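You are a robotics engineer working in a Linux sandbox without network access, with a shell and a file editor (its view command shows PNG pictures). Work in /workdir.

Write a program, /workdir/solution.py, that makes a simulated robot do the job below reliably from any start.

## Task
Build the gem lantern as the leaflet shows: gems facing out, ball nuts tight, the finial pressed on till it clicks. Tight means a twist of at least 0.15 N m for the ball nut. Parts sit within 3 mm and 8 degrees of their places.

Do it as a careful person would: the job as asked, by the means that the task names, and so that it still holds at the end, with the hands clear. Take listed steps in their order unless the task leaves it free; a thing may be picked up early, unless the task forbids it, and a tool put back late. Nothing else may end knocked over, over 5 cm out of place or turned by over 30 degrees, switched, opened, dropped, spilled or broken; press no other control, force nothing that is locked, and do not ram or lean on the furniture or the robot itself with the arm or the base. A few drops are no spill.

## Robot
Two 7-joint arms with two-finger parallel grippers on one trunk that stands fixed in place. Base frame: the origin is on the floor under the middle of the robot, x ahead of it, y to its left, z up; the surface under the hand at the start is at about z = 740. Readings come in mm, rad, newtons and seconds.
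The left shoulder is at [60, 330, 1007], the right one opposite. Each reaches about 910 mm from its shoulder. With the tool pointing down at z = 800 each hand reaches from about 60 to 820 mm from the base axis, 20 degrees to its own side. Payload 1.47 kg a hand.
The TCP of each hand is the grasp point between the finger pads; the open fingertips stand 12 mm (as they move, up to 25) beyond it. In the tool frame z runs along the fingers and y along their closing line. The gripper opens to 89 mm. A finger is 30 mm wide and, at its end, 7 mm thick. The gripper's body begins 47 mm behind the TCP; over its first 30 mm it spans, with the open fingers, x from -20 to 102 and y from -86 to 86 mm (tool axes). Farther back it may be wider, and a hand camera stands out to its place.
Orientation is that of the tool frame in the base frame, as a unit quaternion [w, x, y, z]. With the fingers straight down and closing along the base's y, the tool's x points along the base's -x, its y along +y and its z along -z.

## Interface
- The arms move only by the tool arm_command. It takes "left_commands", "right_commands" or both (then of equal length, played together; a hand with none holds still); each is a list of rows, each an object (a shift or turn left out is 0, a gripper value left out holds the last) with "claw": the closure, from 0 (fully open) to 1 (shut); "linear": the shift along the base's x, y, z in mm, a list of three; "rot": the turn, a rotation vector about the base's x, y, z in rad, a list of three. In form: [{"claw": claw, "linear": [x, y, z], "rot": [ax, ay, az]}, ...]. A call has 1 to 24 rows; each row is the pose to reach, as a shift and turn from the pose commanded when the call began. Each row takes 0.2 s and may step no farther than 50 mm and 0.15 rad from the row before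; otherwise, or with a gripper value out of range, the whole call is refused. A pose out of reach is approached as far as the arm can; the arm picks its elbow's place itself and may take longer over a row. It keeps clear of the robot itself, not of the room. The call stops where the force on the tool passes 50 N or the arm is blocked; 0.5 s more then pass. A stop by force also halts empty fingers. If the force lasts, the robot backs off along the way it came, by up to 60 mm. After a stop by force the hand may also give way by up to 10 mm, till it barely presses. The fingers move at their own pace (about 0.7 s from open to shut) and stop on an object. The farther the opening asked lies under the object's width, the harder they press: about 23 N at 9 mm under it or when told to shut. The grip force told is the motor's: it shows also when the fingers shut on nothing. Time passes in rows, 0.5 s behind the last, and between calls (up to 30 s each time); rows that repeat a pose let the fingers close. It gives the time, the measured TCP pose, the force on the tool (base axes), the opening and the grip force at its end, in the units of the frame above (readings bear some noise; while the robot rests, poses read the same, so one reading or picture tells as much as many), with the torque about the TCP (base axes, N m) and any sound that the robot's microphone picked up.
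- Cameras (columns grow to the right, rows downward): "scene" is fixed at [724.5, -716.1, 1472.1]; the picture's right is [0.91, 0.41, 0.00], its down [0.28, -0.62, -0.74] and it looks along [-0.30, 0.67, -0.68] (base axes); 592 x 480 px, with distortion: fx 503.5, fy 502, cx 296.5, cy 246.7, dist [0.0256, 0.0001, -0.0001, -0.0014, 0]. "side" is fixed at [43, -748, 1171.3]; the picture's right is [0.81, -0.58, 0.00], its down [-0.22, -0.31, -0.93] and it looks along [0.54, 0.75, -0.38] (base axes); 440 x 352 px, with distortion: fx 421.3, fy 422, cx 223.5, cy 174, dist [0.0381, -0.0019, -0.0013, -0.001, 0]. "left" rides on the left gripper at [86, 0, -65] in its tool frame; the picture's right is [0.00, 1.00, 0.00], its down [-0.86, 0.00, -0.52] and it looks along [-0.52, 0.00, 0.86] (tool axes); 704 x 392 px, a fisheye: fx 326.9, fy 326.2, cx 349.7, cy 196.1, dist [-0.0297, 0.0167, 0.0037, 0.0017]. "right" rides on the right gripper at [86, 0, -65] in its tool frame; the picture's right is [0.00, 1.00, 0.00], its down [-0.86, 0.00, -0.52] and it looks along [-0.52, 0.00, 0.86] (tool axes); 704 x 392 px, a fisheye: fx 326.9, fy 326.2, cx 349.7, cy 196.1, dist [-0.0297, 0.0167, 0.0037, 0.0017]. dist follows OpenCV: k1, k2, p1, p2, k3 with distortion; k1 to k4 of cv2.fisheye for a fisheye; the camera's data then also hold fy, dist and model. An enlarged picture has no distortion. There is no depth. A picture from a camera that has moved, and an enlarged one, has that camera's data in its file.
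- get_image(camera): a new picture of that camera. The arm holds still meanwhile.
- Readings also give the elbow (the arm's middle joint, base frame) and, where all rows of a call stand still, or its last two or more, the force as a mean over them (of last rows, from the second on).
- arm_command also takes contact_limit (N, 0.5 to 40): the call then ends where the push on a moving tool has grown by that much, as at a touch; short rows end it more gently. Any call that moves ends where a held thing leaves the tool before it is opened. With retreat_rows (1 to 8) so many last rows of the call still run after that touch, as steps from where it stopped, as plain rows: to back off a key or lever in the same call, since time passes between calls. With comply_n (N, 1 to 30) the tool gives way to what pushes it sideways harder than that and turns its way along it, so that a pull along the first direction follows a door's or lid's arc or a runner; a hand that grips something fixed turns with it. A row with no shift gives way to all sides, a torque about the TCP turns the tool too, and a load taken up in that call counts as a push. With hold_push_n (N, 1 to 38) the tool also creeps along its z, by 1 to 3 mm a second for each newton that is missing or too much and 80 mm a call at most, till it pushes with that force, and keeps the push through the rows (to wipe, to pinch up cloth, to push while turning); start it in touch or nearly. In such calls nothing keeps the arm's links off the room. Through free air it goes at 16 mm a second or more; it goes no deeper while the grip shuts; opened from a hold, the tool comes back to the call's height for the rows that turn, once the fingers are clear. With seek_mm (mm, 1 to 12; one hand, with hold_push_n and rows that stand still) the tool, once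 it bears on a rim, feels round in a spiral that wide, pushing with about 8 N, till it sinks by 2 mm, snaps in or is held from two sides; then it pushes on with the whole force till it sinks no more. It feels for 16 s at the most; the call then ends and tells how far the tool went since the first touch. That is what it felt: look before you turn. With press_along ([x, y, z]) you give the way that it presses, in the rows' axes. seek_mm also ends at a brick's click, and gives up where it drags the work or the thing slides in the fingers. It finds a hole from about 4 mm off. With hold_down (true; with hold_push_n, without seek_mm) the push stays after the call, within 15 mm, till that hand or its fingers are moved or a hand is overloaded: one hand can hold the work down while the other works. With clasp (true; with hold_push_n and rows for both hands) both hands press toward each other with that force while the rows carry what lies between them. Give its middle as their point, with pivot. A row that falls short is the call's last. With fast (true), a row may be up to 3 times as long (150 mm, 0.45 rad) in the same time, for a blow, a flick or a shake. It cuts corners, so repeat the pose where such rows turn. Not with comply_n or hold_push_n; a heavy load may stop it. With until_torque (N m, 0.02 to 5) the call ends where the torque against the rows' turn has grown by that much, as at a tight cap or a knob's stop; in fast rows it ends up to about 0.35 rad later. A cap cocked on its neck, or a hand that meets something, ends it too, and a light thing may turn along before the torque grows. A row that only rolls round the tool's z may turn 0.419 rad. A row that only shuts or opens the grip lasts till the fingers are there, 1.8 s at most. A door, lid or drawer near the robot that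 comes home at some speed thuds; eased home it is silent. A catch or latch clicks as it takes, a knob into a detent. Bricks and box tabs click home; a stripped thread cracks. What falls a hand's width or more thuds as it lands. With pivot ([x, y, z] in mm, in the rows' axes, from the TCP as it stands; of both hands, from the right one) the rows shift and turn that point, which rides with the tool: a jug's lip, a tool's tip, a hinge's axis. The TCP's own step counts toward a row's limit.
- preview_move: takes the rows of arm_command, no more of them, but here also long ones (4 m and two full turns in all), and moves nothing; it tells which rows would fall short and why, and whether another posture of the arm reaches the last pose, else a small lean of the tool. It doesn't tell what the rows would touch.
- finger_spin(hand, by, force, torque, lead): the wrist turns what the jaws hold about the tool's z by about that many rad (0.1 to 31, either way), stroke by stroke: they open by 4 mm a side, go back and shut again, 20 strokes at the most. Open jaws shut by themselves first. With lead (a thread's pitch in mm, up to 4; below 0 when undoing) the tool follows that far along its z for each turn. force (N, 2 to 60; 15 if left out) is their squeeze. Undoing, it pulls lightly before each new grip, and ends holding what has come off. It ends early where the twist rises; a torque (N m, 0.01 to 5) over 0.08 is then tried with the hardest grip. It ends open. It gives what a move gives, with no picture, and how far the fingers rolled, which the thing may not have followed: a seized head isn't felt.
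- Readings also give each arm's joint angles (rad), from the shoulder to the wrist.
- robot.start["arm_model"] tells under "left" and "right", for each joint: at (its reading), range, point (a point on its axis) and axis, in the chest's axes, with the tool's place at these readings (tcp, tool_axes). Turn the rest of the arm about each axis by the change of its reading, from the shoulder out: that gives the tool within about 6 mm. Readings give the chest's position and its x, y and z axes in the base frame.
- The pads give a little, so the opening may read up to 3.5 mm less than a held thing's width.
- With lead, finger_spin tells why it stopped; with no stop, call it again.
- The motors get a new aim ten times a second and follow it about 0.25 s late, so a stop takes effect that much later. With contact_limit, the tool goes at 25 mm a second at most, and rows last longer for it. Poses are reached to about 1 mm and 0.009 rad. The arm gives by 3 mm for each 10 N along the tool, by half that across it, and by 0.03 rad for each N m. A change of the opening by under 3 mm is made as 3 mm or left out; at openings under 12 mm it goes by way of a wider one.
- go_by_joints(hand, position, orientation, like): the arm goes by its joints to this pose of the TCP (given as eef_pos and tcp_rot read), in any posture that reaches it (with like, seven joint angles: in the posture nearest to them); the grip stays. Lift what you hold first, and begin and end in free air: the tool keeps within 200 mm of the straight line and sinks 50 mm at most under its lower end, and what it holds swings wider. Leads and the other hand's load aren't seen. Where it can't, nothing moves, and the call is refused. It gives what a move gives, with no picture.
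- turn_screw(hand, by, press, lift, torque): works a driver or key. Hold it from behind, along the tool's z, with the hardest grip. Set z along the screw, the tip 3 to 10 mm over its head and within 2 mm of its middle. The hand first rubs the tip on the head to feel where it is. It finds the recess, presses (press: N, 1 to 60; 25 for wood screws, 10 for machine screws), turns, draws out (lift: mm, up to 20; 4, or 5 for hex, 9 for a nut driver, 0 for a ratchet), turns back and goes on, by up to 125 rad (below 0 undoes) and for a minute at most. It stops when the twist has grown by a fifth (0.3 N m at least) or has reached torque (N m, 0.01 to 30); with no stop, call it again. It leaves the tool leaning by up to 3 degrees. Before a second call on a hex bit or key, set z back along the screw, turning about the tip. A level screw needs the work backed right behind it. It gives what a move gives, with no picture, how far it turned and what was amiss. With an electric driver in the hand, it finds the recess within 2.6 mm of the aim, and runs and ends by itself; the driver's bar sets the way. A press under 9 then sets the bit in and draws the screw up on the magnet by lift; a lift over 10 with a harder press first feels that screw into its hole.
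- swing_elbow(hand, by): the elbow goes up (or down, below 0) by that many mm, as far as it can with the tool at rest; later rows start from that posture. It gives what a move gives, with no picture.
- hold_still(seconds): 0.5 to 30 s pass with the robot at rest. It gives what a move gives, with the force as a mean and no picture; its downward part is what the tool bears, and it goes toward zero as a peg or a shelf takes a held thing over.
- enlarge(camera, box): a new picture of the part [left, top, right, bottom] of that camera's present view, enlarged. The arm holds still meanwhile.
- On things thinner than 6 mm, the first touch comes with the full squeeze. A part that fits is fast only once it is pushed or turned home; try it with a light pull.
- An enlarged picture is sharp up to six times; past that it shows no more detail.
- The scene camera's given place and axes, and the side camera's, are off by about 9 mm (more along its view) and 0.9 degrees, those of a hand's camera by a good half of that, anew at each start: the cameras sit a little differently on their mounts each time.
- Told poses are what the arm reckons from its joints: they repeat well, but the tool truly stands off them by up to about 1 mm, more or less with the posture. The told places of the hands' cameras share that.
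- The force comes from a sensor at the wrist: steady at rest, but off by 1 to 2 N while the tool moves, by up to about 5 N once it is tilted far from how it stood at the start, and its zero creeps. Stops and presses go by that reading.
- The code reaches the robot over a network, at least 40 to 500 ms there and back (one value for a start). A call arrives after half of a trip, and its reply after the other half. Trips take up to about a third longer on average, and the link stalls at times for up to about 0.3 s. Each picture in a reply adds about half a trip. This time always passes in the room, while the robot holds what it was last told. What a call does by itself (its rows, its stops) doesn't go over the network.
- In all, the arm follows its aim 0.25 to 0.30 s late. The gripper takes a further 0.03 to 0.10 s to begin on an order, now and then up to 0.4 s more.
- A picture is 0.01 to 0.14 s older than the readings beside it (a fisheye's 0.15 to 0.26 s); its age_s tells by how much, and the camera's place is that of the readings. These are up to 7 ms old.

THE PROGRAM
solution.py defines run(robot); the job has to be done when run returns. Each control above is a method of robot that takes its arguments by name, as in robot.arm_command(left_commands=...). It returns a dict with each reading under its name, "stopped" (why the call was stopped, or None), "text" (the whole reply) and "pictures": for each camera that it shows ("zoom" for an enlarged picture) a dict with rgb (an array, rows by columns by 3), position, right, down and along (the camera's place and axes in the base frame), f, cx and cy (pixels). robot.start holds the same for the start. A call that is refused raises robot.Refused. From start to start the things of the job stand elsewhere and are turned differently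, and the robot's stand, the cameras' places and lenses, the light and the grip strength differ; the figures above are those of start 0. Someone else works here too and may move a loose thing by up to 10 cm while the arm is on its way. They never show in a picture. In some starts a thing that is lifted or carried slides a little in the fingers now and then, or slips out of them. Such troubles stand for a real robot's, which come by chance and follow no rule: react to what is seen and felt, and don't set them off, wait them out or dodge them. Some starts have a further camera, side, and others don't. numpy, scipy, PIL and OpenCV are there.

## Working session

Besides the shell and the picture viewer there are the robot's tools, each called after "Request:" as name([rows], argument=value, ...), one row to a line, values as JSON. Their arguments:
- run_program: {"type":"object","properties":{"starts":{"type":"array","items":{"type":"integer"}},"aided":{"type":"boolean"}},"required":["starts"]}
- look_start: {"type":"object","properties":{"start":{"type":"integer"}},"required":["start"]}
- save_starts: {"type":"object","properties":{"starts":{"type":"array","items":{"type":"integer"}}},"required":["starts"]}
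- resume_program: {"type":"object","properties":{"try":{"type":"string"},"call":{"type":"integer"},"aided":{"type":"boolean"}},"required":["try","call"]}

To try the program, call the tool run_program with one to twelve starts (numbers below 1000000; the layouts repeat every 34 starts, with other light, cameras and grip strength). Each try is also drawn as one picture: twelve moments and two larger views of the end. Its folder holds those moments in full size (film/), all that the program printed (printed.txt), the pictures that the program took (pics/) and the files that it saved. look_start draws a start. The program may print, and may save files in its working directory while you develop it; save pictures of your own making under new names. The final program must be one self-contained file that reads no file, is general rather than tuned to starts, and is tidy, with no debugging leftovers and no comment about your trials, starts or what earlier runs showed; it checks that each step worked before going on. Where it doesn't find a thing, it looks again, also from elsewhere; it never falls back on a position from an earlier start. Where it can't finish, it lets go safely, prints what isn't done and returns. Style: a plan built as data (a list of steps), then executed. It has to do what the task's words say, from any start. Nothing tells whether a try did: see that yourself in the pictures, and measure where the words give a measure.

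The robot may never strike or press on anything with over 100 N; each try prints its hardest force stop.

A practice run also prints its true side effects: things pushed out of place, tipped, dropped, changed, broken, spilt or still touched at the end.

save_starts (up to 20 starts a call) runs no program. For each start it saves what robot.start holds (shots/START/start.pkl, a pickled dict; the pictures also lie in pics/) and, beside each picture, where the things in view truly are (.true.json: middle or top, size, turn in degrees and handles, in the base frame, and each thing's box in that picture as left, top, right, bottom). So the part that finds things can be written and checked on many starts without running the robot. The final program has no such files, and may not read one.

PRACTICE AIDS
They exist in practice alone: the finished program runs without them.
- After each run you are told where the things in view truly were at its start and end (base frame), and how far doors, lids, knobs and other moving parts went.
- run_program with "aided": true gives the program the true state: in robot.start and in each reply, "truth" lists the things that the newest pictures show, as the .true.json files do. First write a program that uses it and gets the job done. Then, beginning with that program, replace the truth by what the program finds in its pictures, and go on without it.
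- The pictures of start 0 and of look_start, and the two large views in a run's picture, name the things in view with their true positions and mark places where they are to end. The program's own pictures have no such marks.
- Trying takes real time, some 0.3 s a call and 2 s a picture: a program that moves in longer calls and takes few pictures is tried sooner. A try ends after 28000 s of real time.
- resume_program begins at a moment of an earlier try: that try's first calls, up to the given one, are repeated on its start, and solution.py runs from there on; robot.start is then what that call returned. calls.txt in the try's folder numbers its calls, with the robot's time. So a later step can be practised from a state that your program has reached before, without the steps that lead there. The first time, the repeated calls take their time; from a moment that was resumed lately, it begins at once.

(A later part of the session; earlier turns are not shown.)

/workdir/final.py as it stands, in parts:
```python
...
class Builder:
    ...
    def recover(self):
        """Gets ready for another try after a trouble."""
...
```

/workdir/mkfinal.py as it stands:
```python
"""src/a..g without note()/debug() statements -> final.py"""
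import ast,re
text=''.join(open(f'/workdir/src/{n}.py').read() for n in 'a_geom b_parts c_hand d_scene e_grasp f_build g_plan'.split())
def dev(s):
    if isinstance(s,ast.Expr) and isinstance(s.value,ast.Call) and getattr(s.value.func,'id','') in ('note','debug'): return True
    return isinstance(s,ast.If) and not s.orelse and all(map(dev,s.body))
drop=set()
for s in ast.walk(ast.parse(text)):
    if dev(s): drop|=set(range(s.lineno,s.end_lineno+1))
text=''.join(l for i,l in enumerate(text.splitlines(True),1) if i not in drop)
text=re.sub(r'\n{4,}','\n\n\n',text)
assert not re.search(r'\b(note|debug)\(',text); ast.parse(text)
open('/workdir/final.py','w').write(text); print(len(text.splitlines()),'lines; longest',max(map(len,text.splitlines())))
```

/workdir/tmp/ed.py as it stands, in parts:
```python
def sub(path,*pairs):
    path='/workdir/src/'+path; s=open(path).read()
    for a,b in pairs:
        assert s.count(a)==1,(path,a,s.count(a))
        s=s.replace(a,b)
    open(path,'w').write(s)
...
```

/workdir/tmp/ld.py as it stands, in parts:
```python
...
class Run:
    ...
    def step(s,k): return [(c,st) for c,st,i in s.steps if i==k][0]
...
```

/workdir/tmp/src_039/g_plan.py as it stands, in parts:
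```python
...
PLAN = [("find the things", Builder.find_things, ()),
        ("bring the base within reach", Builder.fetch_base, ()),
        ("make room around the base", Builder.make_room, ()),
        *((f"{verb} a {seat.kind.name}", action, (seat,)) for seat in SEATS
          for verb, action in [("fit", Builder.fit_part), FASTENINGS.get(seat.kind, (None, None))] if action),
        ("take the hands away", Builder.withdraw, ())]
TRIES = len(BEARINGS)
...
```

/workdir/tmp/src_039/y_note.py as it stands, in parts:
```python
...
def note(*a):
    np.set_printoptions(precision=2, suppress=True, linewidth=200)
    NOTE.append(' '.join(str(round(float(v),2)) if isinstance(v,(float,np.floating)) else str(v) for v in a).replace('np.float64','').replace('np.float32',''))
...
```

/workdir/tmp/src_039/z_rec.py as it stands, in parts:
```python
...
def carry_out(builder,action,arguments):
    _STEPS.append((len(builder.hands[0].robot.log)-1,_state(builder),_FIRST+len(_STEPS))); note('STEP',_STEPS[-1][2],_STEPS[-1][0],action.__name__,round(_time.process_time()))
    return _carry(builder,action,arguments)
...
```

```bash
cd /workdir; sed -n 1381,1857p final.py
```

```text
            hand.learn_table(own)
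            views += own
        self.scene.update(views)

    def locate(self, hand, thing, span, views=()):
        """Measures a thing from close by, also in earlier views; it counts as lost if it is not there."""
        hand.settle()
        views = [*views, hand.look(thing.corners)]
        frame, share = self.scene.measure(thing, views, span, level=1.5 * (span < 5))
        if share < 0.45:
            self.scene.lose(thing)
            raise Trouble(f"the {thing.kind.name} is no longer where it was")
        self.scene.put(thing, frame)

    def look_from_side(self, grasp):
        """A view of a thing from beside the way to it; of a standing pane from where its gems should be."""
        hand, thing, room = grasp.hand, grasp.thing, Room(self.scene.cover())
        ways = [thing.frame[:3, 1]] if thing.kind is PANE and thing.upright else [grasp.tool[:3, 1], -grasp.tool[:3, 1]]
        goals = [hand.raised(shift(*aside * unit(heading(way))) @ grasp.above, rise)
                 for rise, aside, way in itertools.product((25, 70, 120), (85, 65, 45), ways)]
        goals = [goal for goal in goals if hand.reach_left(goal) > 6 and crowding(room, goal, [hand.opening]) < 1]
        if not goals:
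            raise Trouble(f"the {thing.kind.name} cannot be seen from the side")

        def behind_fingers(goal):
            points = apply(inverse(goal) @ thing.frame, core(thing.kind.shape))
            return jaws(round(hand.opening)).hides(points, CAMERA[:3, 3]).mean() > 0.4

        self.travel(hand, min(goals, key=behind_fingers))
        hand.settle()
        return hand.look(thing.corners)

    def examine(self, thing):
        """Sees from close by how a thing rests."""
        room = Room(self.scene.cover(thing))
        options = (grasp for rise in (0, 15, 50, 110)
                   for grasp in grasps(self.hands, Thing(thing.kind, shift(z=rise) @ thing.frame), room))
        grasp = next(options, None)
        if not grasp:
            return self.drag(thing)
        hand, grasp.in_hand, grasp.thing = grasp.hand, inverse(grasp.tool) @ thing.frame, thing
        grasp.other_end = False
        hand.open_to(FULL_OPENING)
        side = self.look_from_side(grasp)
        self.travel(hand, grasp.above)
        hand.settle()
        views = [side, hand.look(thing.corners)]
        self.scene.lose(thing)
        self.scene.recognise(thing, views)
        if thing.lost:
            raise Trouble(f"the {thing.kind.name} is no longer where it was")

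    def align(self, hand, seat, spin, close):
        """Measures the held part against the seat's host with both cameras; gives the tool's seated frame."""
        grasp, host, witness = hand.grasp, self.scene.host(seat), self.other(hand)
        part, target = grasp.thing, self.scene.place(seat) @ turn(z=spin)
        mouth = apply(target, [0, 0, seat.depth])
        kinds = seat.mates if close else (*seat.mates, BASE, TOP, *[NUT] * (seat.kind is not NUT))
        guides = [thing for thing in [host, *self.scene.riders(host)] if thing.kind in kinds and thing is not part]
        points = np.vstack([apply(hand.pose @ grasp.in_hand, part.kind.shape.corners), *(t.corners for t in [host, *guides])])
        if close:
            across = apply(target, part.kind.shape.corners)[:, :2] - mouth[:2]
            points = mouth + np.array([[*(xy + 14 * xy / norm(xy)), z] for xy in across for z in (-22, 32)])
        hand.settle()
        own, side = hand.look(points), witness.look(points)
        side.cover.append((gripper(round(hand.opening)), own.tool))
        pivot, pads = shift(*mouth), shift(z=fingertip(hand.opening) - 12)

        def amiss(x):
            return shift(*x[0:3]) @ pivot @ turn(*x[3:6]) @ inverse(pivot)

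        def in_hand(x):
            return pads @ nudge(x[6:12]) @ inverse(pads) @ grasp.in_hand

        def sightings(thing, place):
            cover = self.scene.cover(thing, part) + [(part.kind.shape, own.tool @ grasp.in_hand)] * (thing is not part)
            return [Sighting(view, thing.kind.shape, place, cover, camera, thing.kind.shade, 600 if close else 300)
                    for view, camera in ((own, None), (side, lambda x: shift(*x[12:15]) @ side.frame))]

        held = sightings(part, lambda x: own.tool @ in_hand(x))
        fixed = [sightings(t, lambda x, t=t: amiss(x) @ t.frame) for t in guides]
        by_own, by_side = [pair[0] for pair in fixed], [pair[1] for pair in fixed]
        x, tilt = np.zeros(15), 0.1 if seat.kind is NUT else 3
        twist = 2 if seat.kind.period in (30, 90) or seat.host is PANE_RACK else 0
        if close:
            x[12:15] = self.parallax
            spread = [1, 1, 1, 0, 0, 0.1, 0.5, 0.2, 0.5, 0.1, 0.1 * tilt, 0.1 * twist, 1, 1, 1]
        else:
            across = 12 + int(abs(side.frame[1, 0]) > abs(side.frame[0, 0]))
            starts = (x, search(by_own, x, (0, 5, 0.8), (1, 5, 0.8)))
            x, _ = max((fit(by_own, start, [3, 3, 0, 0, 0, 2] + [0] * 9) for start in starts), key=lambda entry: entry[1])
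            x = search(by_side, x, (across, 8, 0.8), (14, 8, 0.8))
            x, _ = fit(by_side, x, [0] * 12 + [3, 3, 3])
            x = search(held, x, (6, 10, 0.8), (8, 14, 0.8), (10, 4 * tilt, 1.5))
            spread = [3, 3, 3, 0.2, 0.2, 2, 3, 0.5, 3, 0.3, tilt, twist, 3, 3, 3]
        x, _ = fit(held + by_own + by_side, x, spread)
        shares = [fit(group, x, [1e-3] * 15, (0.4,))[1] for group in (held, held[1:], by_own, by_side)]
        if not close and shares[3] < 0.35:
            self.scene.lose(host)
            raise Trouble(f"the {host.kind.name} is no longer where it was")
        if shares[0] < (0.55 if close else 0.42):
            raise Trouble(f"the {part.kind.name} is not seen where the fingers should hold it")
        grasp.in_hand, self.parallax = in_hand(x), x[12:15]
        if not close:
            self.scene.put(host, shift(*x[:2]) @ pivot @ turn(z=x[5]) @ inverse(pivot) @ host.frame)
        return amiss(x) @ target @ inverse(own.tool @ grasp.in_hand) @ hand.pose

    # -------- handling

    def reach_for(self, grasp):
        """Brings the open fingers round a thing, by eye."""
        hand, thing = grasp.hand, grasp.thing
        hand.open_to(grasp.opening)
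        views = [self.look_from_side(grasp)] if thing.kind is PANE or not thing.upright else []
        self.travel(hand, grasp.above)
        self.locate(hand, thing, 10, views)
        if thing.kind is PANE and thing.upright and self.scene.turn_gems(thing, views[0]):
            raise Trouble("the pane's gems are on its other side")
        hand.move(shift(z=-15) @ grasp.above)
        if hand.feel(shift(z=3) @ grasp.tool, 5, 4):
            hand.move(grasp.above)
            thing.vague = not thing.on
            raise Trouble(f"the fingers met something on their way to the {thing.kind.name}")
        self.locate(hand, thing, 3, views)
        if thing.kind is PANE and not thing.upright:
            hand.move(shift(z=3) @ grasp.tool)
            hand.feel(shift(z=-3) @ grasp.tool, 2, 0.7)
        else:
            hand.move(grasp.tool)

    def take(self, grasp):
        hand, thing = grasp.hand, grasp.thing
        self.reach_for(grasp)
        unloaded = hand.force
        hand.open_to(grasp.width - 10)
        if not -4 < hand.opening - grasp.width < 2.5:
            hand.open_to(grasp.opening)
            thing.vague = not thing.on
            raise Trouble(f"the fingers did not close on the {thing.kind.name}")
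        thing.frame, grasp.other_end, grasp.taken_at = grasp.tool @ grasp.in_hand, False, hand.pose
        hand.grasp = self.latest = grasp
        if thing.on and thing.on.kind in RACKED:
            self.draw_out(hand, unloaded)

    def draw_out(self, hand, unloaded):
        """Lifts a part off its rack, set straight so that it does not jam, and feels that the rack stays behind."""
        grasp, part = hand.grasp, hand.grasp.thing
        straight = shift(*part.frame[:3, 3]) @ turn(z=heading(part.frame[:3, 0])) @ inverse(grasp.in_hand)
        hand.move(shift(z=1) @ straight, hand.raised(straight, 30), step=12)
        hand.settle()
        if (unloaded - hand.force)[2] > 1.4:
            hand.feel(straight, 4, 2)
            self.let_go(hand)
            self.scene.lose(part)
            raise Trouble(f"the {part.kind.name} is jammed in its rack")

    def drag(self, thing):
        """Slides a thing toward the open table, with the fingertips on it or just behind it."""
        hand, tool, step = best_drag(self.hands, thing, self.scene)
        half = np.ptp(thing.corners[:, 2]) / 2
        hand.open_to(8)
        self.travel(hand, shift(z=half + 25) @ tool)
        hand.feel(shift(z=-half - 6) @ tool, 3, 2)
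        bearing_down = {"hold_push_n": 6, "press_along": [0, 0, -1]} if thing.kind is PANE else {}
        hand.feel(shift(*step) @ hand.pose, 15, 3, **bearing_down)
        hand.move(hand.raised(hand.pose, 40))
        self.scene.carry(thing, shift(*(hand.pose - tool)[:2, 3] / 2) @ thing.frame, None)
        self.scene.lose(thing)
        self.survey()

    def let_go(self, hand):
        """Opens the hand and lifts it off the part."""
        grasp, hand.grasp = hand.grasp, None
        hand.open_to(hand.opening + 12)
        hand.move(hand.raised(hand.pose, grasp.rise(hand.pose)))

    def set_down(self, hand, seat):
        """Puts the held part on the table."""
        grasp = hand.grasp
        _, spin = best_setting(grasp, seat, self.scene, Room(self.scene.cover(grasp.thing)))
        frame = shift(z=TABLE - apply(seat.frame, seat.kind.shape.corners)[:, 2].min()) @ seat.frame @ turn(z=spin)
        seated = frame @ inverse(grasp.in_hand)
        self.travel(hand, shift(z=seat.hover) @ seated)
        if not hand.feel(shift(z=-6) @ seated, 3, 1.5) or hand.pose[2, 3] > seated[2, 3] + 15:
            raise Trouble(f"the {seat.kind.name} did not come to rest on the table")
        self.scene.carry(grasp.thing, frame, None)
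        self.let_go(hand)
        grasp.thing.vague = True

    def put_back(self, hand):
        """Sets the held part down where it was taken."""
        grasp = hand.grasp
        self.travel(hand, hand.raised(grasp.taken_at, 50))
        hand.feel(shift(z=-3) @ grasp.taken_at, 3, 2)
        self.scene.carry(grasp.thing, hand.pose @ grasp.in_hand, None)
        self.let_go(hand)
        grasp.thing.vague = True

    def fetch(self, seat):
        """Gives the hand that holds the part for a seat, in a grasp that takes it there."""
        for _ in range(12):
            grasp, stopover = next_transfer(self.hands, seat, self.scene)
            unracked = [thing for thing in self.scene.loose(seat.kind) if not thing.on]
            if not grasp and (not unracked or any(hand.grasp for hand in self.hands)):
                break
            thing = grasp.thing if grasp else min(unracked, key=lambda thing: thing.upright)
            if thing.vague:
                self.examine(thing)
            elif not grasp:
                self.drag(thing)
            else:
                if not grasp.hand.grasp:
                    self.take(grasp)
                if not stopover:
                    return grasp.hand
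                (self.insert if stopover.host else self.set_down)(grasp.hand, stopover)
        raise Trouble(f"no {seat.kind.name} can be taken to its place")

    def approach(self, hand, seat, spin):
        """Brings the held part just over its seat, by eye; gives the tool's seated frame."""
        grasp, hover, corners = hand.grasp, shift(z=seat.hover), seat.kind.shape.corners
        place = self.scene.place(seat) @ turn(z=spin)
        self.travel(hand, hover @ place @ inverse(grasp.in_hand))
        self.scene.carry(grasp.thing, place, self.scene.host(seat))
        self.watch(self.other(hand), seat)
        for _ in range(3):
            seated = self.align(hand, seat, spin, close=False)
            miss = apply(hover @ seated @ grasp.in_hand, corners) - apply(hand.pose @ grasp.in_hand, corners)
            hand.move(hover @ seated)
            if norm(miss).max() < 4:
                break
        if hand.feel(shift(z=seat.depth + 8) @ seated, 4, 4):
            raise Trouble(f"the {seat.kind.name} met something above its place")
        return self.align(hand, seat, spin, close=True)

    def lead_in(self, hand, seat, seated):
        """Sets one corner of a pane in its groove and slides it home there, so the other finds room."""
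        in_hand = hand.grasp.in_hand
        for x, z, tilt in ((-1.5, 6, 4), (-1.5, -0.8, 4), (1.3, -0.8, 4), (1.0, -5, 0), (0, -9, 0)):
            met = hand.feel(seated @ in_hand @ shift(x, 0, seat.depth + z) @ turn(y=tilt) @ inverse(in_hand), 4, 1)
            if met and x < 1.2:
                return

    def lower(self, hand, seat, seated):
        """Feels the part down into its seat, trying beside the spot wherever it bears on a rim.

        One that stops just short wherever it is tried may have slid in the fingers; that is left to the eye.
        """
        levels = {seat.depth + 4: 2, seat.depth + 1.5: 1, max(seat.depth - 4, 0): 0.7, 7: 4, -4: 0.7}
        for k, aside in enumerate(PECKS):
            line, height = shift(*aside) @ seated, hand.pose[2, 3] - seated[2, 3]
            if k:
                hand.move(shift(z=2.5) @ hand.pose, shift(z=height + 2) @ line)
            for level, step in sorted(levels.items(), reverse=True):
                if level < height and hand.feel(shift(z=level) @ line, 5, step):
                    hand.move(shift(z=-1.5) @ hand.pose)
                    break
            if hand.pose[2, 3] < seated[2, 3] + seat.slack:
                return
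            if hand.pose[2, 3] > seated[2, 3] + seat.depth + 4:
                break
        if hand.pose[2, 3] > seated[2, 3] + min(seat.slack + 6, seat.depth / 3):
            raise Trouble(f"the {seat.kind.name} did not go in")

    def insert(self, hand, seat):
        """Puts the held part in a seat on a host."""
        part = hand.grasp.thing
        _, spin = best_setting(hand.grasp, seat, self.scene, Room(self.scene.cover(part)))
        seated = self.approach(hand, seat, spin)
        if seat.kind is PANE:
            self.lead_in(hand, seat, seated)
        self.lower(hand, seat, seated)
        if seat.kind in (NUT, FINIAL):
            part.frame = shift(z=hand.pose[2, 3] - seated[2, 3]) @ part.frame
        self.let_go(hand)

    # -------- steps

    def find_things(self):
        for hand in self.hands:
            hand.move(shift(z=max(0, HIGH - hand.pose[2, 3])) @ hand.pose)
        for _ in LOOKOUT_SHIFTS:
            self.survey()
            if not self.scene.missing():
                return self.scene.map_table()
        raise Trouble("not found: " + ", ".join(self.scene.missing()))

    def fetch_base(self):
        """Draws the base in a little, if the arm at the racks does not reach over all of it."""
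        base, racks = self.scene.base, self.scene.loose(PANE_RACK)
        hand = min(self.hands, key=lambda hand: norm(hand.shoulder - racks[0].middle))
        stations = np.vstack([square(44, 180), circle(44, 229, sides=4)])

        def reach(step):
            return min(hand.reach_left(tool_frame(point + step, 0)) for point in apply(base.frame, stations))

        if reach(0) > 25:
            return
        room, options = Room(self.scene.cover(base)), []
        plinth = apply(base.frame, Shape(BASE.shape.solids[:1]).skin) + [0, 0, 4]
        for length, way in itertools.product(range(6, 160, 8), range(0, 360, 10)):
            step = length * unit(way)
            margins = [room.around(plinth + part * step) for part in np.arange(1, 0, -20 / length)]
            if min(margins) >= 6:
                worth = 3 * min(reach(step), 40) + 2 * margins[0] - length
                options.append((reach(step) < 10, -worth, length, way))
        *_, length, way = min(options)
        seat = Seat(BASE, shift(*length * unit(way)) @ base.frame, host=None)
        _, grasp = best_transfer(grasps(self.hands, base, room), seat, self.scene, room)
        if not grasp:
            raise Trouble("the base is out of reach")
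        self.take(grasp)
        hand, there = grasp.hand, shift(*length * unit(way)) @ grasp.tool
        hand.move(shift(z=6) @ grasp.tool, shift(z=6) @ there, shift(z=-1) @ there, step=6)
        self.scene.carry(base, there @ grasp.in_hand, None)
        self.let_go(hand)
        self.locate(hand, base, 10)

    def make_room(self):
        """Moves the things aside that the fingers could not get at beside the built lantern."""
        scene = self.scene
        for thing in [thing for kind in (NUT, DOME, FINIAL) for thing in scene.loose(kind)]:
            built = Room([*scene.cover(thing), (BUILT, scene.base.frame)])

            def hardship(trial):
                return min((grasp.cost for grasp in grasps(self.hands, trial, built)), default=np.inf)

            if norm(thing.middle - scene.base.middle) < 220 and hardship(thing) == np.inf:
                room = Room(scene.cover(thing))
                _, grasp, stopover = best_stopover(grasps(self.hands, thing, room), scene, room, hardship)
                if grasp:
                    self.take(grasp)
                    self.set_down(grasp.hand, stopover)

    def fit_part(self, seat):
        """Sets a part in its seat, unless it has come to be there, and sees that it is."""
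        if self.latest and self.latest.hand.grasp or not self.scene.occupant(seat):
            hand = self.fetch(seat)
            for each in self.hands:
                each.heard = ""
            self.insert(hand, seat)
        else:
            self.travel(self.latest.hand, self.latest.above)
            self.locate(self.latest.hand, self.latest.thing, 8)
        part = self.latest.thing
        meant = shift(*(self.scene.place(seat) - part.frame)[:2, 3]) @ part.frame
        self.locate(self.latest.hand, part, 3)
        amiss = part.middle - apply(meant, part.kind.shape.middle)
        if norm(amiss) > 4.5 or amiss[2] > max(seat.slack, 2.4):
            part.on = None
            raise Trouble(f"the {part.kind.name} is not in its place")
        part.frame = meant

    def upright_grasp(self, seat):
        """The best grasp from straight above on the part in a seat; an empty seat is filled first."""
        if not self.scene.occupant(seat) or self.latest.hand.grasp:
            self.fit_part(seat)
        part = self.scene.occupant(seat)
        options = [g for g in grasps(self.hands, part, Room(self.scene.cover(part))) if lean(g.tool) > 175]
        if not options:
            raise Trouble(f"the {seat.kind.name} is out of reach")
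        return min(options, key=lambda g: g.cost + 0.5 * (g.hand is not self.latest.hand)
                   + 0.3 * norm(g.tool[:3, 0] - g.hand.pose[:3, 0]))

    def tighten(self, seat):
        """Runs a nut down its rod till the twist rises, and sees that it lies on the top."""
        grasp = self.upright_grasp(seat)
        hand, nut, tight = grasp.hand, grasp.thing, False
        for _ in range(6):
            self.reach_for(grasp)
            reply = hand.call("finger_spin", hand=hand.name, by=15, force=15, torque=0.21, lead=0.8)
            hand.move(grasp.above)
            if tight := "rose to the torque" in reply["text"]:
                break
        self.locate(hand, nut, 4)
        place = self.scene.place(seat)
        if not tight or nut.frame[2, 3] > place[2, 3] + 3:
            raise Trouble("the nut is not tight on the top")
        nut.frame = place

    def press(self, seat):
        """Takes the finial from above and pushes it down, a little harder each time, till it is heard to click."""
        grasp = self.upright_grasp(seat)
        hand = grasp.hand
        if not self.clicked:
            self.take(grasp)
            rest, start = hand.force, hand.pose
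            for _ in range(14):
                push = hand.force - rest
                if self.clicked or push[2] > 34 or hand.pose[2, 3] < start[2, 3] - 9:
                    break
                hand.command([{"linear": [0.25 * push[0], 0.25 * push[1], -3]}] * 2)
            self.let_go(hand)
        else:
            self.travel(hand, grasp.above)
        self.locate(hand, grasp.thing, 3)
        if not self.clicked:
            raise Trouble("the finial does not click")

    def withdraw(self):
        """Parks the hands; what one still holds goes back to where it was taken."""
        for hand in self.hands:
            if hand.grasp and not hand.slipped:
                self.put_back(hand)
            hand.grasp = None
        for hand in self.hands:
            self.park(hand)

    def recover(self):
        """Gets ready for another try after a trouble."""
        for hand in self.hands:
            if hand.slipped:
                thing, hand.grasp = hand.grasp.thing, None
                if norm(way := hand.pose[:2, 3] - thing.middle[:2]) > 60:
                    self.scene.carry(thing, shift(*way) @ thing.frame, None)
                self.scene.lose(thing)
        if self.attempt % 3 == 2:
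            held = [hand.grasp.thing for hand in self.hands if hand.grasp]
            for thing in self.scene.things:
                if thing.kind in GRIPS and not thing.on and thing not in (self.scene.base, *held):
                    self.scene.lose(thing)
        for hand in sorted(self.hands, key=lambda hand: hand.pose[2, 3], reverse=True):
            if self.attempt > 1 or not hand.grasp:
                self.park(hand)
        if self.scene.missing():
            self.survey()
        if self.attempt % 2 == 0 and self.scene.base.known:
            for hand in self.hands:
                if hand.grasp and hand.grasp.thing.kind not in OTHER_END:
                    self.put_back(hand)


# ---------------------------------------------------------------- the plan

SEATS = [Seat(HOLDER, shift(z=18), 5, 30, (BASE,)),
         Seat(CANDLE, shift(z=22.5), 27.5, 53, (HOLDER,)),
         *(Seat(POST, shift(x, y, 14), 114.3, 139, (BASE,), slack=2.3) for x, y in RODS),
         *(Seat(PANE, turn(z=side) @ shift(0, 44, 18), 96, 133, (POST,), hue, slack=12)
           for side, hue in ((0, "pink"), (90, "teal"), (270, "teal"), (180, "pink"))),
         Seat(TOP, shift(z=114), 14.3, 39, (BASE, POST)),
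         *(Seat(NUT, shift(x, y, 119), 9.3, 34, (BASE, TOP), slack=7.8) for x, y in RODS),
         Seat(DOME, shift(z=127), 6, 36, (TOP, NUT), slack=1.8),
         Seat(FINIAL, shift(z=162), 9, 34, (DOME,), slack=4)]

FASTENINGS = {NUT: ("tighten", Builder.tighten), FINIAL: ("press home", Builder.press)}

PLAN = [("find the things", Builder.find_things, ()),
        ("bring the base within reach", Builder.fetch_base, ()),
        ("make room around the base", Builder.make_room, ()),
        *((f"{verb} a {seat.kind.name}", action, (seat,)) for seat in SEATS
          for verb, action in [("fit", Builder.fit_part), FASTENINGS.get(seat.kind, (None, None))] if action),
        ("take the hands away", Builder.withdraw, ())]
TRIES = len(BEARINGS)


def carry_out(builder, action, arguments):
    """Does one step, trying again after a trouble; gives the last trouble if it stays undone."""
    for builder.attempt in range(TRIES):
        try:
            if builder.attempt:
                builder.recover()
            return action(builder, *arguments)
        except Trouble as trouble:
            last = trouble
    return last


def run(robot):
    builder = Builder(robot)
    for k, (name, action, arguments) in enumerate(PLAN):
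        trouble = carry_out(builder, action, arguments)
        if trouble:
            print(f"Could not {name}: {trouble}.")
            print("Not done:", "; ".join(step[0] for step in PLAN[k:-1]) or name)
            carry_out(builder, Builder.withdraw, ())
            return
    print("The lantern is built.")
```

```bash
cd /workdir; cat src/g_plan.py | tail -32; cat src/y_note.py; cat src/z_rec.py; cat src/x_slip.py
```

```text
PLAN = [("find the things", Builder.find_things, ()),
        ("bring the base within reach", Builder.fetch_base, ()),
        ("make room around the base", Builder.make_room, ()),
        *((f"{verb} a {seat.kind.name}", action, (seat,)) for seat in SEATS
          for verb, action in [("fit", Builder.fit_part), FASTENINGS.get(seat.kind, (None, None))] if action),
        ("take the hands away", Builder.withdraw, ())]
TRIES = len(BEARINGS)


def carry_out(builder, action, arguments):
    """Does one step, trying again after a trouble; gives the last trouble if it stays undone."""
    for builder.attempt in range(TRIES):
        try:
            if builder.attempt:
                builder.recover()
            return action(builder, *arguments)
        except Trouble as trouble:
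            note("TROUBLE", builder.hands[0].readings["t"], trouble)
            last = trouble
    return last


def run(robot):
    builder = Builder(robot)
    for k, (name, action, arguments) in enumerate(PLAN):
        trouble = carry_out(builder, action, arguments)
        if trouble:
            print(f"Could not {name}: {trouble}.")
            print("Not done:", "; ".join(step[0] for step in PLAN[k:-1]) or name)
            carry_out(builder, Builder.withdraw, ())
            return
    print("The lantern is built.")


NOTE = []
def note(*a):
    np.set_printoptions(precision=2, suppress=True, linewidth=200)
    NOTE.append(' '.join(str(round(float(v),2)) if isinstance(v,(float,np.floating)) else str(v) for v in a).replace('np.float64','').replace('np.float32',''))
_DBG=[0]
def debug(sights,x):
    ims={}
    for s in sights:
        im=ims.setdefault(id(s.view),s.view.rgb[...,::-1].copy())
        for p in s.sample(x)[1]: cv2.circle(im,(int(round(p[0]*16)),int(round(p[1]*16))),12,(0,0,255),-1,cv2.LINE_AA,4)
    _DBG[0]+=1; NOTE[-1]+=' d%03d'%_DBG[0]
    cv2.imwrite('d%03d.jpg'%_DBG[0],np.hstack([cv2.resize(m,(704*m.shape[1]//m.shape[0],704)) for m in ims.values()]))


import pickle as _pickle, time as _time, base64 as _b64, zlib as _zlib, traceback as _tb
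class _Rec:
    def __init__(s,robot):
        s._r=robot; s.start=robot.start; s.Refused=robot.Refused; s.log=[('start',{},s._strip(robot.start))]
    def _strip(s,r):
        r=dict(r); r['pictures']={c:{k:(v if k!='rgb' else v.shape) for k,v in p.items()} for c,p in (r.get('pictures') or {}).items()}; return r
    def __getattr__(s,name):
        def f(**kw):
            try: r=getattr(s._r,name)(**kw)
            except s._r.Refused as e: s.log.append((name,kw,str(e))); raise
            s.log.append((name,kw,s._strip(r))); return r
        return f
def _state(b):
    T=b.scene.things; g=lambda q:q and (b.hands.index(q.hand),T.index(q.thing),q.in_hand.copy(),q.width)
    return dict(things=[(t.kind.name,t.frame.copy(),T.index(t.on) if t.on else None,t.lost,t.hue) for t in T],vague=[t.vague for t in T],bare=np.packbits(b.scene.bare),
        hands=[(h.mount.copy(),h.table.copy(),g(h.grasp)) for h in b.hands],parallax=b.parallax.copy(),latest=g(b.latest))
def _restore(b,st):
    T=b.scene.things; g=lambda q:q and Grasp(b.hands[q[0]],T[q[1]],q[2],q[3])
    for t,(n,f,on,lost,hue) in zip(T,st['things']): t.frame=f.copy(); t.on=None if on is None else T[on]; t.lost=lost; t.hue=hue
    for t,v in zip(T,st.get('vague') or [t.kind is FINIAL and not t.on for t in T]): t.vague=v
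    b.scene.bare=np.unpackbits(st['bare'])[:b.scene.bare.size].reshape(b.scene.bare.shape)
    for h,(m,tb,q) in zip(b.hands,st['hands']): h.mount=m; h.table[:]=tb; h.calibrated=True; h.grasp=g(q)
    b.parallax=st['parallax']; b.latest=g(st.get('latest'))
_run=run; _carry=carry_out; _STEPS=[]; _RESUME=None; _FIRST=0
def carry_out(builder,action,arguments):
    _STEPS.append((len(builder.hands[0].robot.log)-1,_state(builder),_FIRST+len(_STEPS))); note('STEP',_STEPS[-1][2],_STEPS[-1][0],action.__name__,round(_time.process_time()))
    return _carry(builder,action,arguments)
def run(robot):
    global _FIRST
    r=_Rec(robot)
    if _RESUME:
        _FIRST,last,start,st=_pickle.loads(_zlib.decompress(_b64.b64decode(_RESUME)))
        r.start={**start,**robot.start,'pictures':{c:dict(p,rgb=np.zeros(p['rgb'],np.uint8)) for c,p in start['pictures'].items()}}
        r.log[0]=('start',{},r._strip(r.start))
        PLAN[:]=PLAN[_FIRST:last]; init=Builder.__init__
        def again(b,robot): init(b,robot); _restore(b,st)
        Builder.__init__=again
    try: _run(r)
    except Exception: note('CRASH',_tb.format_exc()); raise
    finally:
        _pickle.dump(r.log,open('rec.pkl','wb')); _pickle.dump(_STEPS,open('steps.pkl','wb'))
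        if 'NOTE' in globals(): open('notes.txt','w').write('\n'.join(NOTE)+'\n')

import random as _rnd
_take=Builder.take; _command=Hand.command; _TODO={}
def _take2(self,grasp):
    _take(self,grasp)
    r=_TODO.setdefault('rng',_rnd.Random(str(self.hands[0].robot.start['left_eef_pos'])))
    if id(grasp.thing) not in _TODO and not any(t.vague or t.kind is PANE and not t.upright for t in self.scene.things if t.kind is grasp.thing.kind and t is not grasp.thing):
        _TODO[id(grasp.thing)]=1
        if r.random()<_ODDS.get(grasp.thing.kind,0): grasp.hand.drop_in=r.randint(1,3) if r.random()<_EARLY else r.randint(5,17)
def _command2(self,rows,**o):
    n=getattr(self,'drop_in',None)
    if n is None or not self.grasp or o or 'linear' not in rows[0]: return _command(self,rows,**o)
    if n>=len(rows) and len(rows)==22: self.drop_in=n-22; return _command(self,rows)
    n=min(n,len(rows)-1); self.drop_in=None; w=self.grasp.width
    rows=(rows+[rows[-1]]*3)[:n+3]; rows=[dict(r) for r in rows][:24]; rows[n]['claw']=max(0,1-(w+10)/88.8)
    _command(self,rows); note('DROP',self.grasp.thing.kind.name,n,self.pose[:3,3])
    self.open_to(w-10)
    raise Trouble('dev drop did not come off')
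Builder.take=_take2; Hand.command=_command2
```

```bash
cd /workdir/tmp; cat > e1.py <<'EOF'
from ed import sub
sub('g_plan.py',('''def carry_out(builder, action, arguments):
    """Does one step, trying again after a trouble; gives the last trouble if it stays undone."""
    for builder.attempt in range(TRIES):
        try:
            if builder.attempt:
                builder.recover()
            return action(builder, *arguments)
        except Trouble as trouble:
            note("TROUBLE", builder.hands[0].readings["t"], trouble)
            last = trouble
    return last
''','''def carry_out(builder, name, action, arguments):
    """Does one step, trying again after a trouble or a search that finds nothing; tells whether it got done."""
    for builder.attempt in range(TRIES):
        try:
            if builder.attempt:
                builder.recover()
            action(builder, *arguments)
            return True
        except (Trouble, ValueError) as trouble:
            note("TROUBLE", builder.hands[0].readings["t"], trouble, "" if isinstance(trouble, Trouble) else _tb.format_exc())
            print(f"While trying to {name}: {trouble}.")
    return False
'''),('''    for k, (name, action, arguments) in enumerate(PLAN):
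        trouble = carry_out(builder, action, arguments)
        if trouble:
            print(f"Could not {name}: {trouble}.")
            print("Not done:", "; ".join(step[0] for step in PLAN[k:-1]) or name)
            carry_out(builder, Builder.withdraw, ())
            return
''','''    for k, step in enumerate(PLAN):
        if not carry_out(builder, *step):
            parked = carry_out(builder, *PLAN[-1])
            print("Not done:", "; ".join(name for name, _, _ in PLAN[k:len(PLAN) - parked]) or "nothing")
            return
'''))
sub('z_rec.py',('def carry_out(builder,action,arguments):','def carry_out(builder,name,action,arguments):'),('return _carry(builder,action,arguments)','return _carry(builder,name,action,arguments)'))
EOF
python3 e1.py; cd ..; tail -30 src/g_plan.py
```

```text
        ("bring the base within reach", Builder.fetch_base, ()),
        ("make room around the base", Builder.make_room, ()),
        *((f"{verb} a {seat.kind.name}", action, (seat,)) for seat in SEATS
          for verb, action in [("fit", Builder.fit_part), FASTENINGS.get(seat.kind, (None, None))] if action),
        ("take the hands away", Builder.withdraw, ())]
TRIES = len(BEARINGS)


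def carry_out(builder, name, action, arguments):
    """Does one step, trying again after a trouble or a search that finds nothing; tells whether it got done."""
    for builder.attempt in range(TRIES):
        try:
            if builder.attempt:
                builder.recover()
            action(builder, *arguments)
            return True
        except (Trouble, ValueError) as trouble:
            note("TROUBLE", builder.hands[0].readings["t"], trouble, "" if isinstance(trouble, Trouble) else _tb.format_exc())
            print(f"While trying to {name}: {trouble}.")
    return False


def run(robot):
    builder = Builder(robot)
    for k, step in enumerate(PLAN):
        if not carry_out(builder, *step):
            parked = carry_out(builder, *PLAN[-1])
            print("Not done:", "; ".join(name for name, _, _ in PLAN[k:len(PLAN) - parked]) or "nothing")
            return
    print("The lantern is built.")
```

```bash
cd /workdir/tmp; cat > e1.py <<'EOF'
from ed import sub
sub('g_plan.py',('''            parked = carry_out(builder, *PLAN[-1])
            print("Not done:", "; ".join(name for name, _, _ in PLAN[k:len(PLAN) - parked]) or "nothing")
''','''            print("Not done:", "; ".join(name for name, _, _ in PLAN[k:-1] or [step]))
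            carry_out(builder, *PLAN[-1])
'''))
EOF
python3 e1.py; cd ..; python3 mkfinal.py; cp final.py solution.py; python3 - <<'EOF'
import ast,re
t=open('/workdir/solution.py').read()
tree=ast.parse(t)
# names defined but never used
defs=set()
for n in ast.walk(tree):
    if isinstance(n,(ast.FunctionDef,ast.ClassDef)): defs.add(n.name)
    if isinstance(n,ast.Name) and isinstance(n.ctx,ast.Store): defs.add(n.id)
    if isinstance(n,ast.Attribute) and isinstance(n.ctx,ast.Store): defs.add(n.attr)
    if isinstance(n,ast.alias): defs.add((n.asname or n.name).split('.')[0])
print([d for d in defs if len(re.findall(r'\b'+d+r'\b',t))<2])
# locals assigned but never read
for f in ast.walk(tree):
    if isinstance(f,ast.FunctionDef):
        st={n.id for n in ast.walk(f) if isinstance(n,ast.Name) and isinstance(n.ctx,ast.Store)}
        ld={n.id for n in ast.walk(f) if isinstance(n,ast.Name) and isinstance(n.ctx,ast.Load)}
        ar={a.arg for a in f.args.args}-{'self'}
        u=(st|ar)-ld-{'_'}
        if u: print(f.name,u)
import importlib.util
s=importlib.util.spec_from_file_location('s','/workdir/solution.py'); m=importlib.util.module_from_spec(s); import sys; sys.modules['s']=m; s.loader.exec_module(m); print([p[0] for p in m.PLAN])
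EOF
grep -n 'open(\|pickle\|os\.\|import ' solution.py; cp -r src tmp/src_040
```

```text
1856 lines; longest 128
['run']
['find the things', 'bring the base within reach', 'make room around the base', 'fit a holder', 'fit a candle', 'fit a post', 'fit a post', 'fit a post', 'fit a post', 'fit a pane', 'fit a pane', 'fit a pane', 'fit a pane', 'fit a top', 'fit a nut', 'tighten a nut', 'fit a nut', 'tighten a nut', 'fit a nut', 'tighten a nut', 'fit a nut', 'tighten a nut', 'fit a dome', 'fit a finial', 'press home a finial', 'take the hands away']
2:import contextlib
3:import functools
4:import itertools
5:from dataclasses import dataclass, field
7:import cv2
8:import numpy as np
9:from scipy import ndimage
10:from scipy.spatial import ConvexHull, cKDTree
11:from scipy.spatial.transform import Rotation
```

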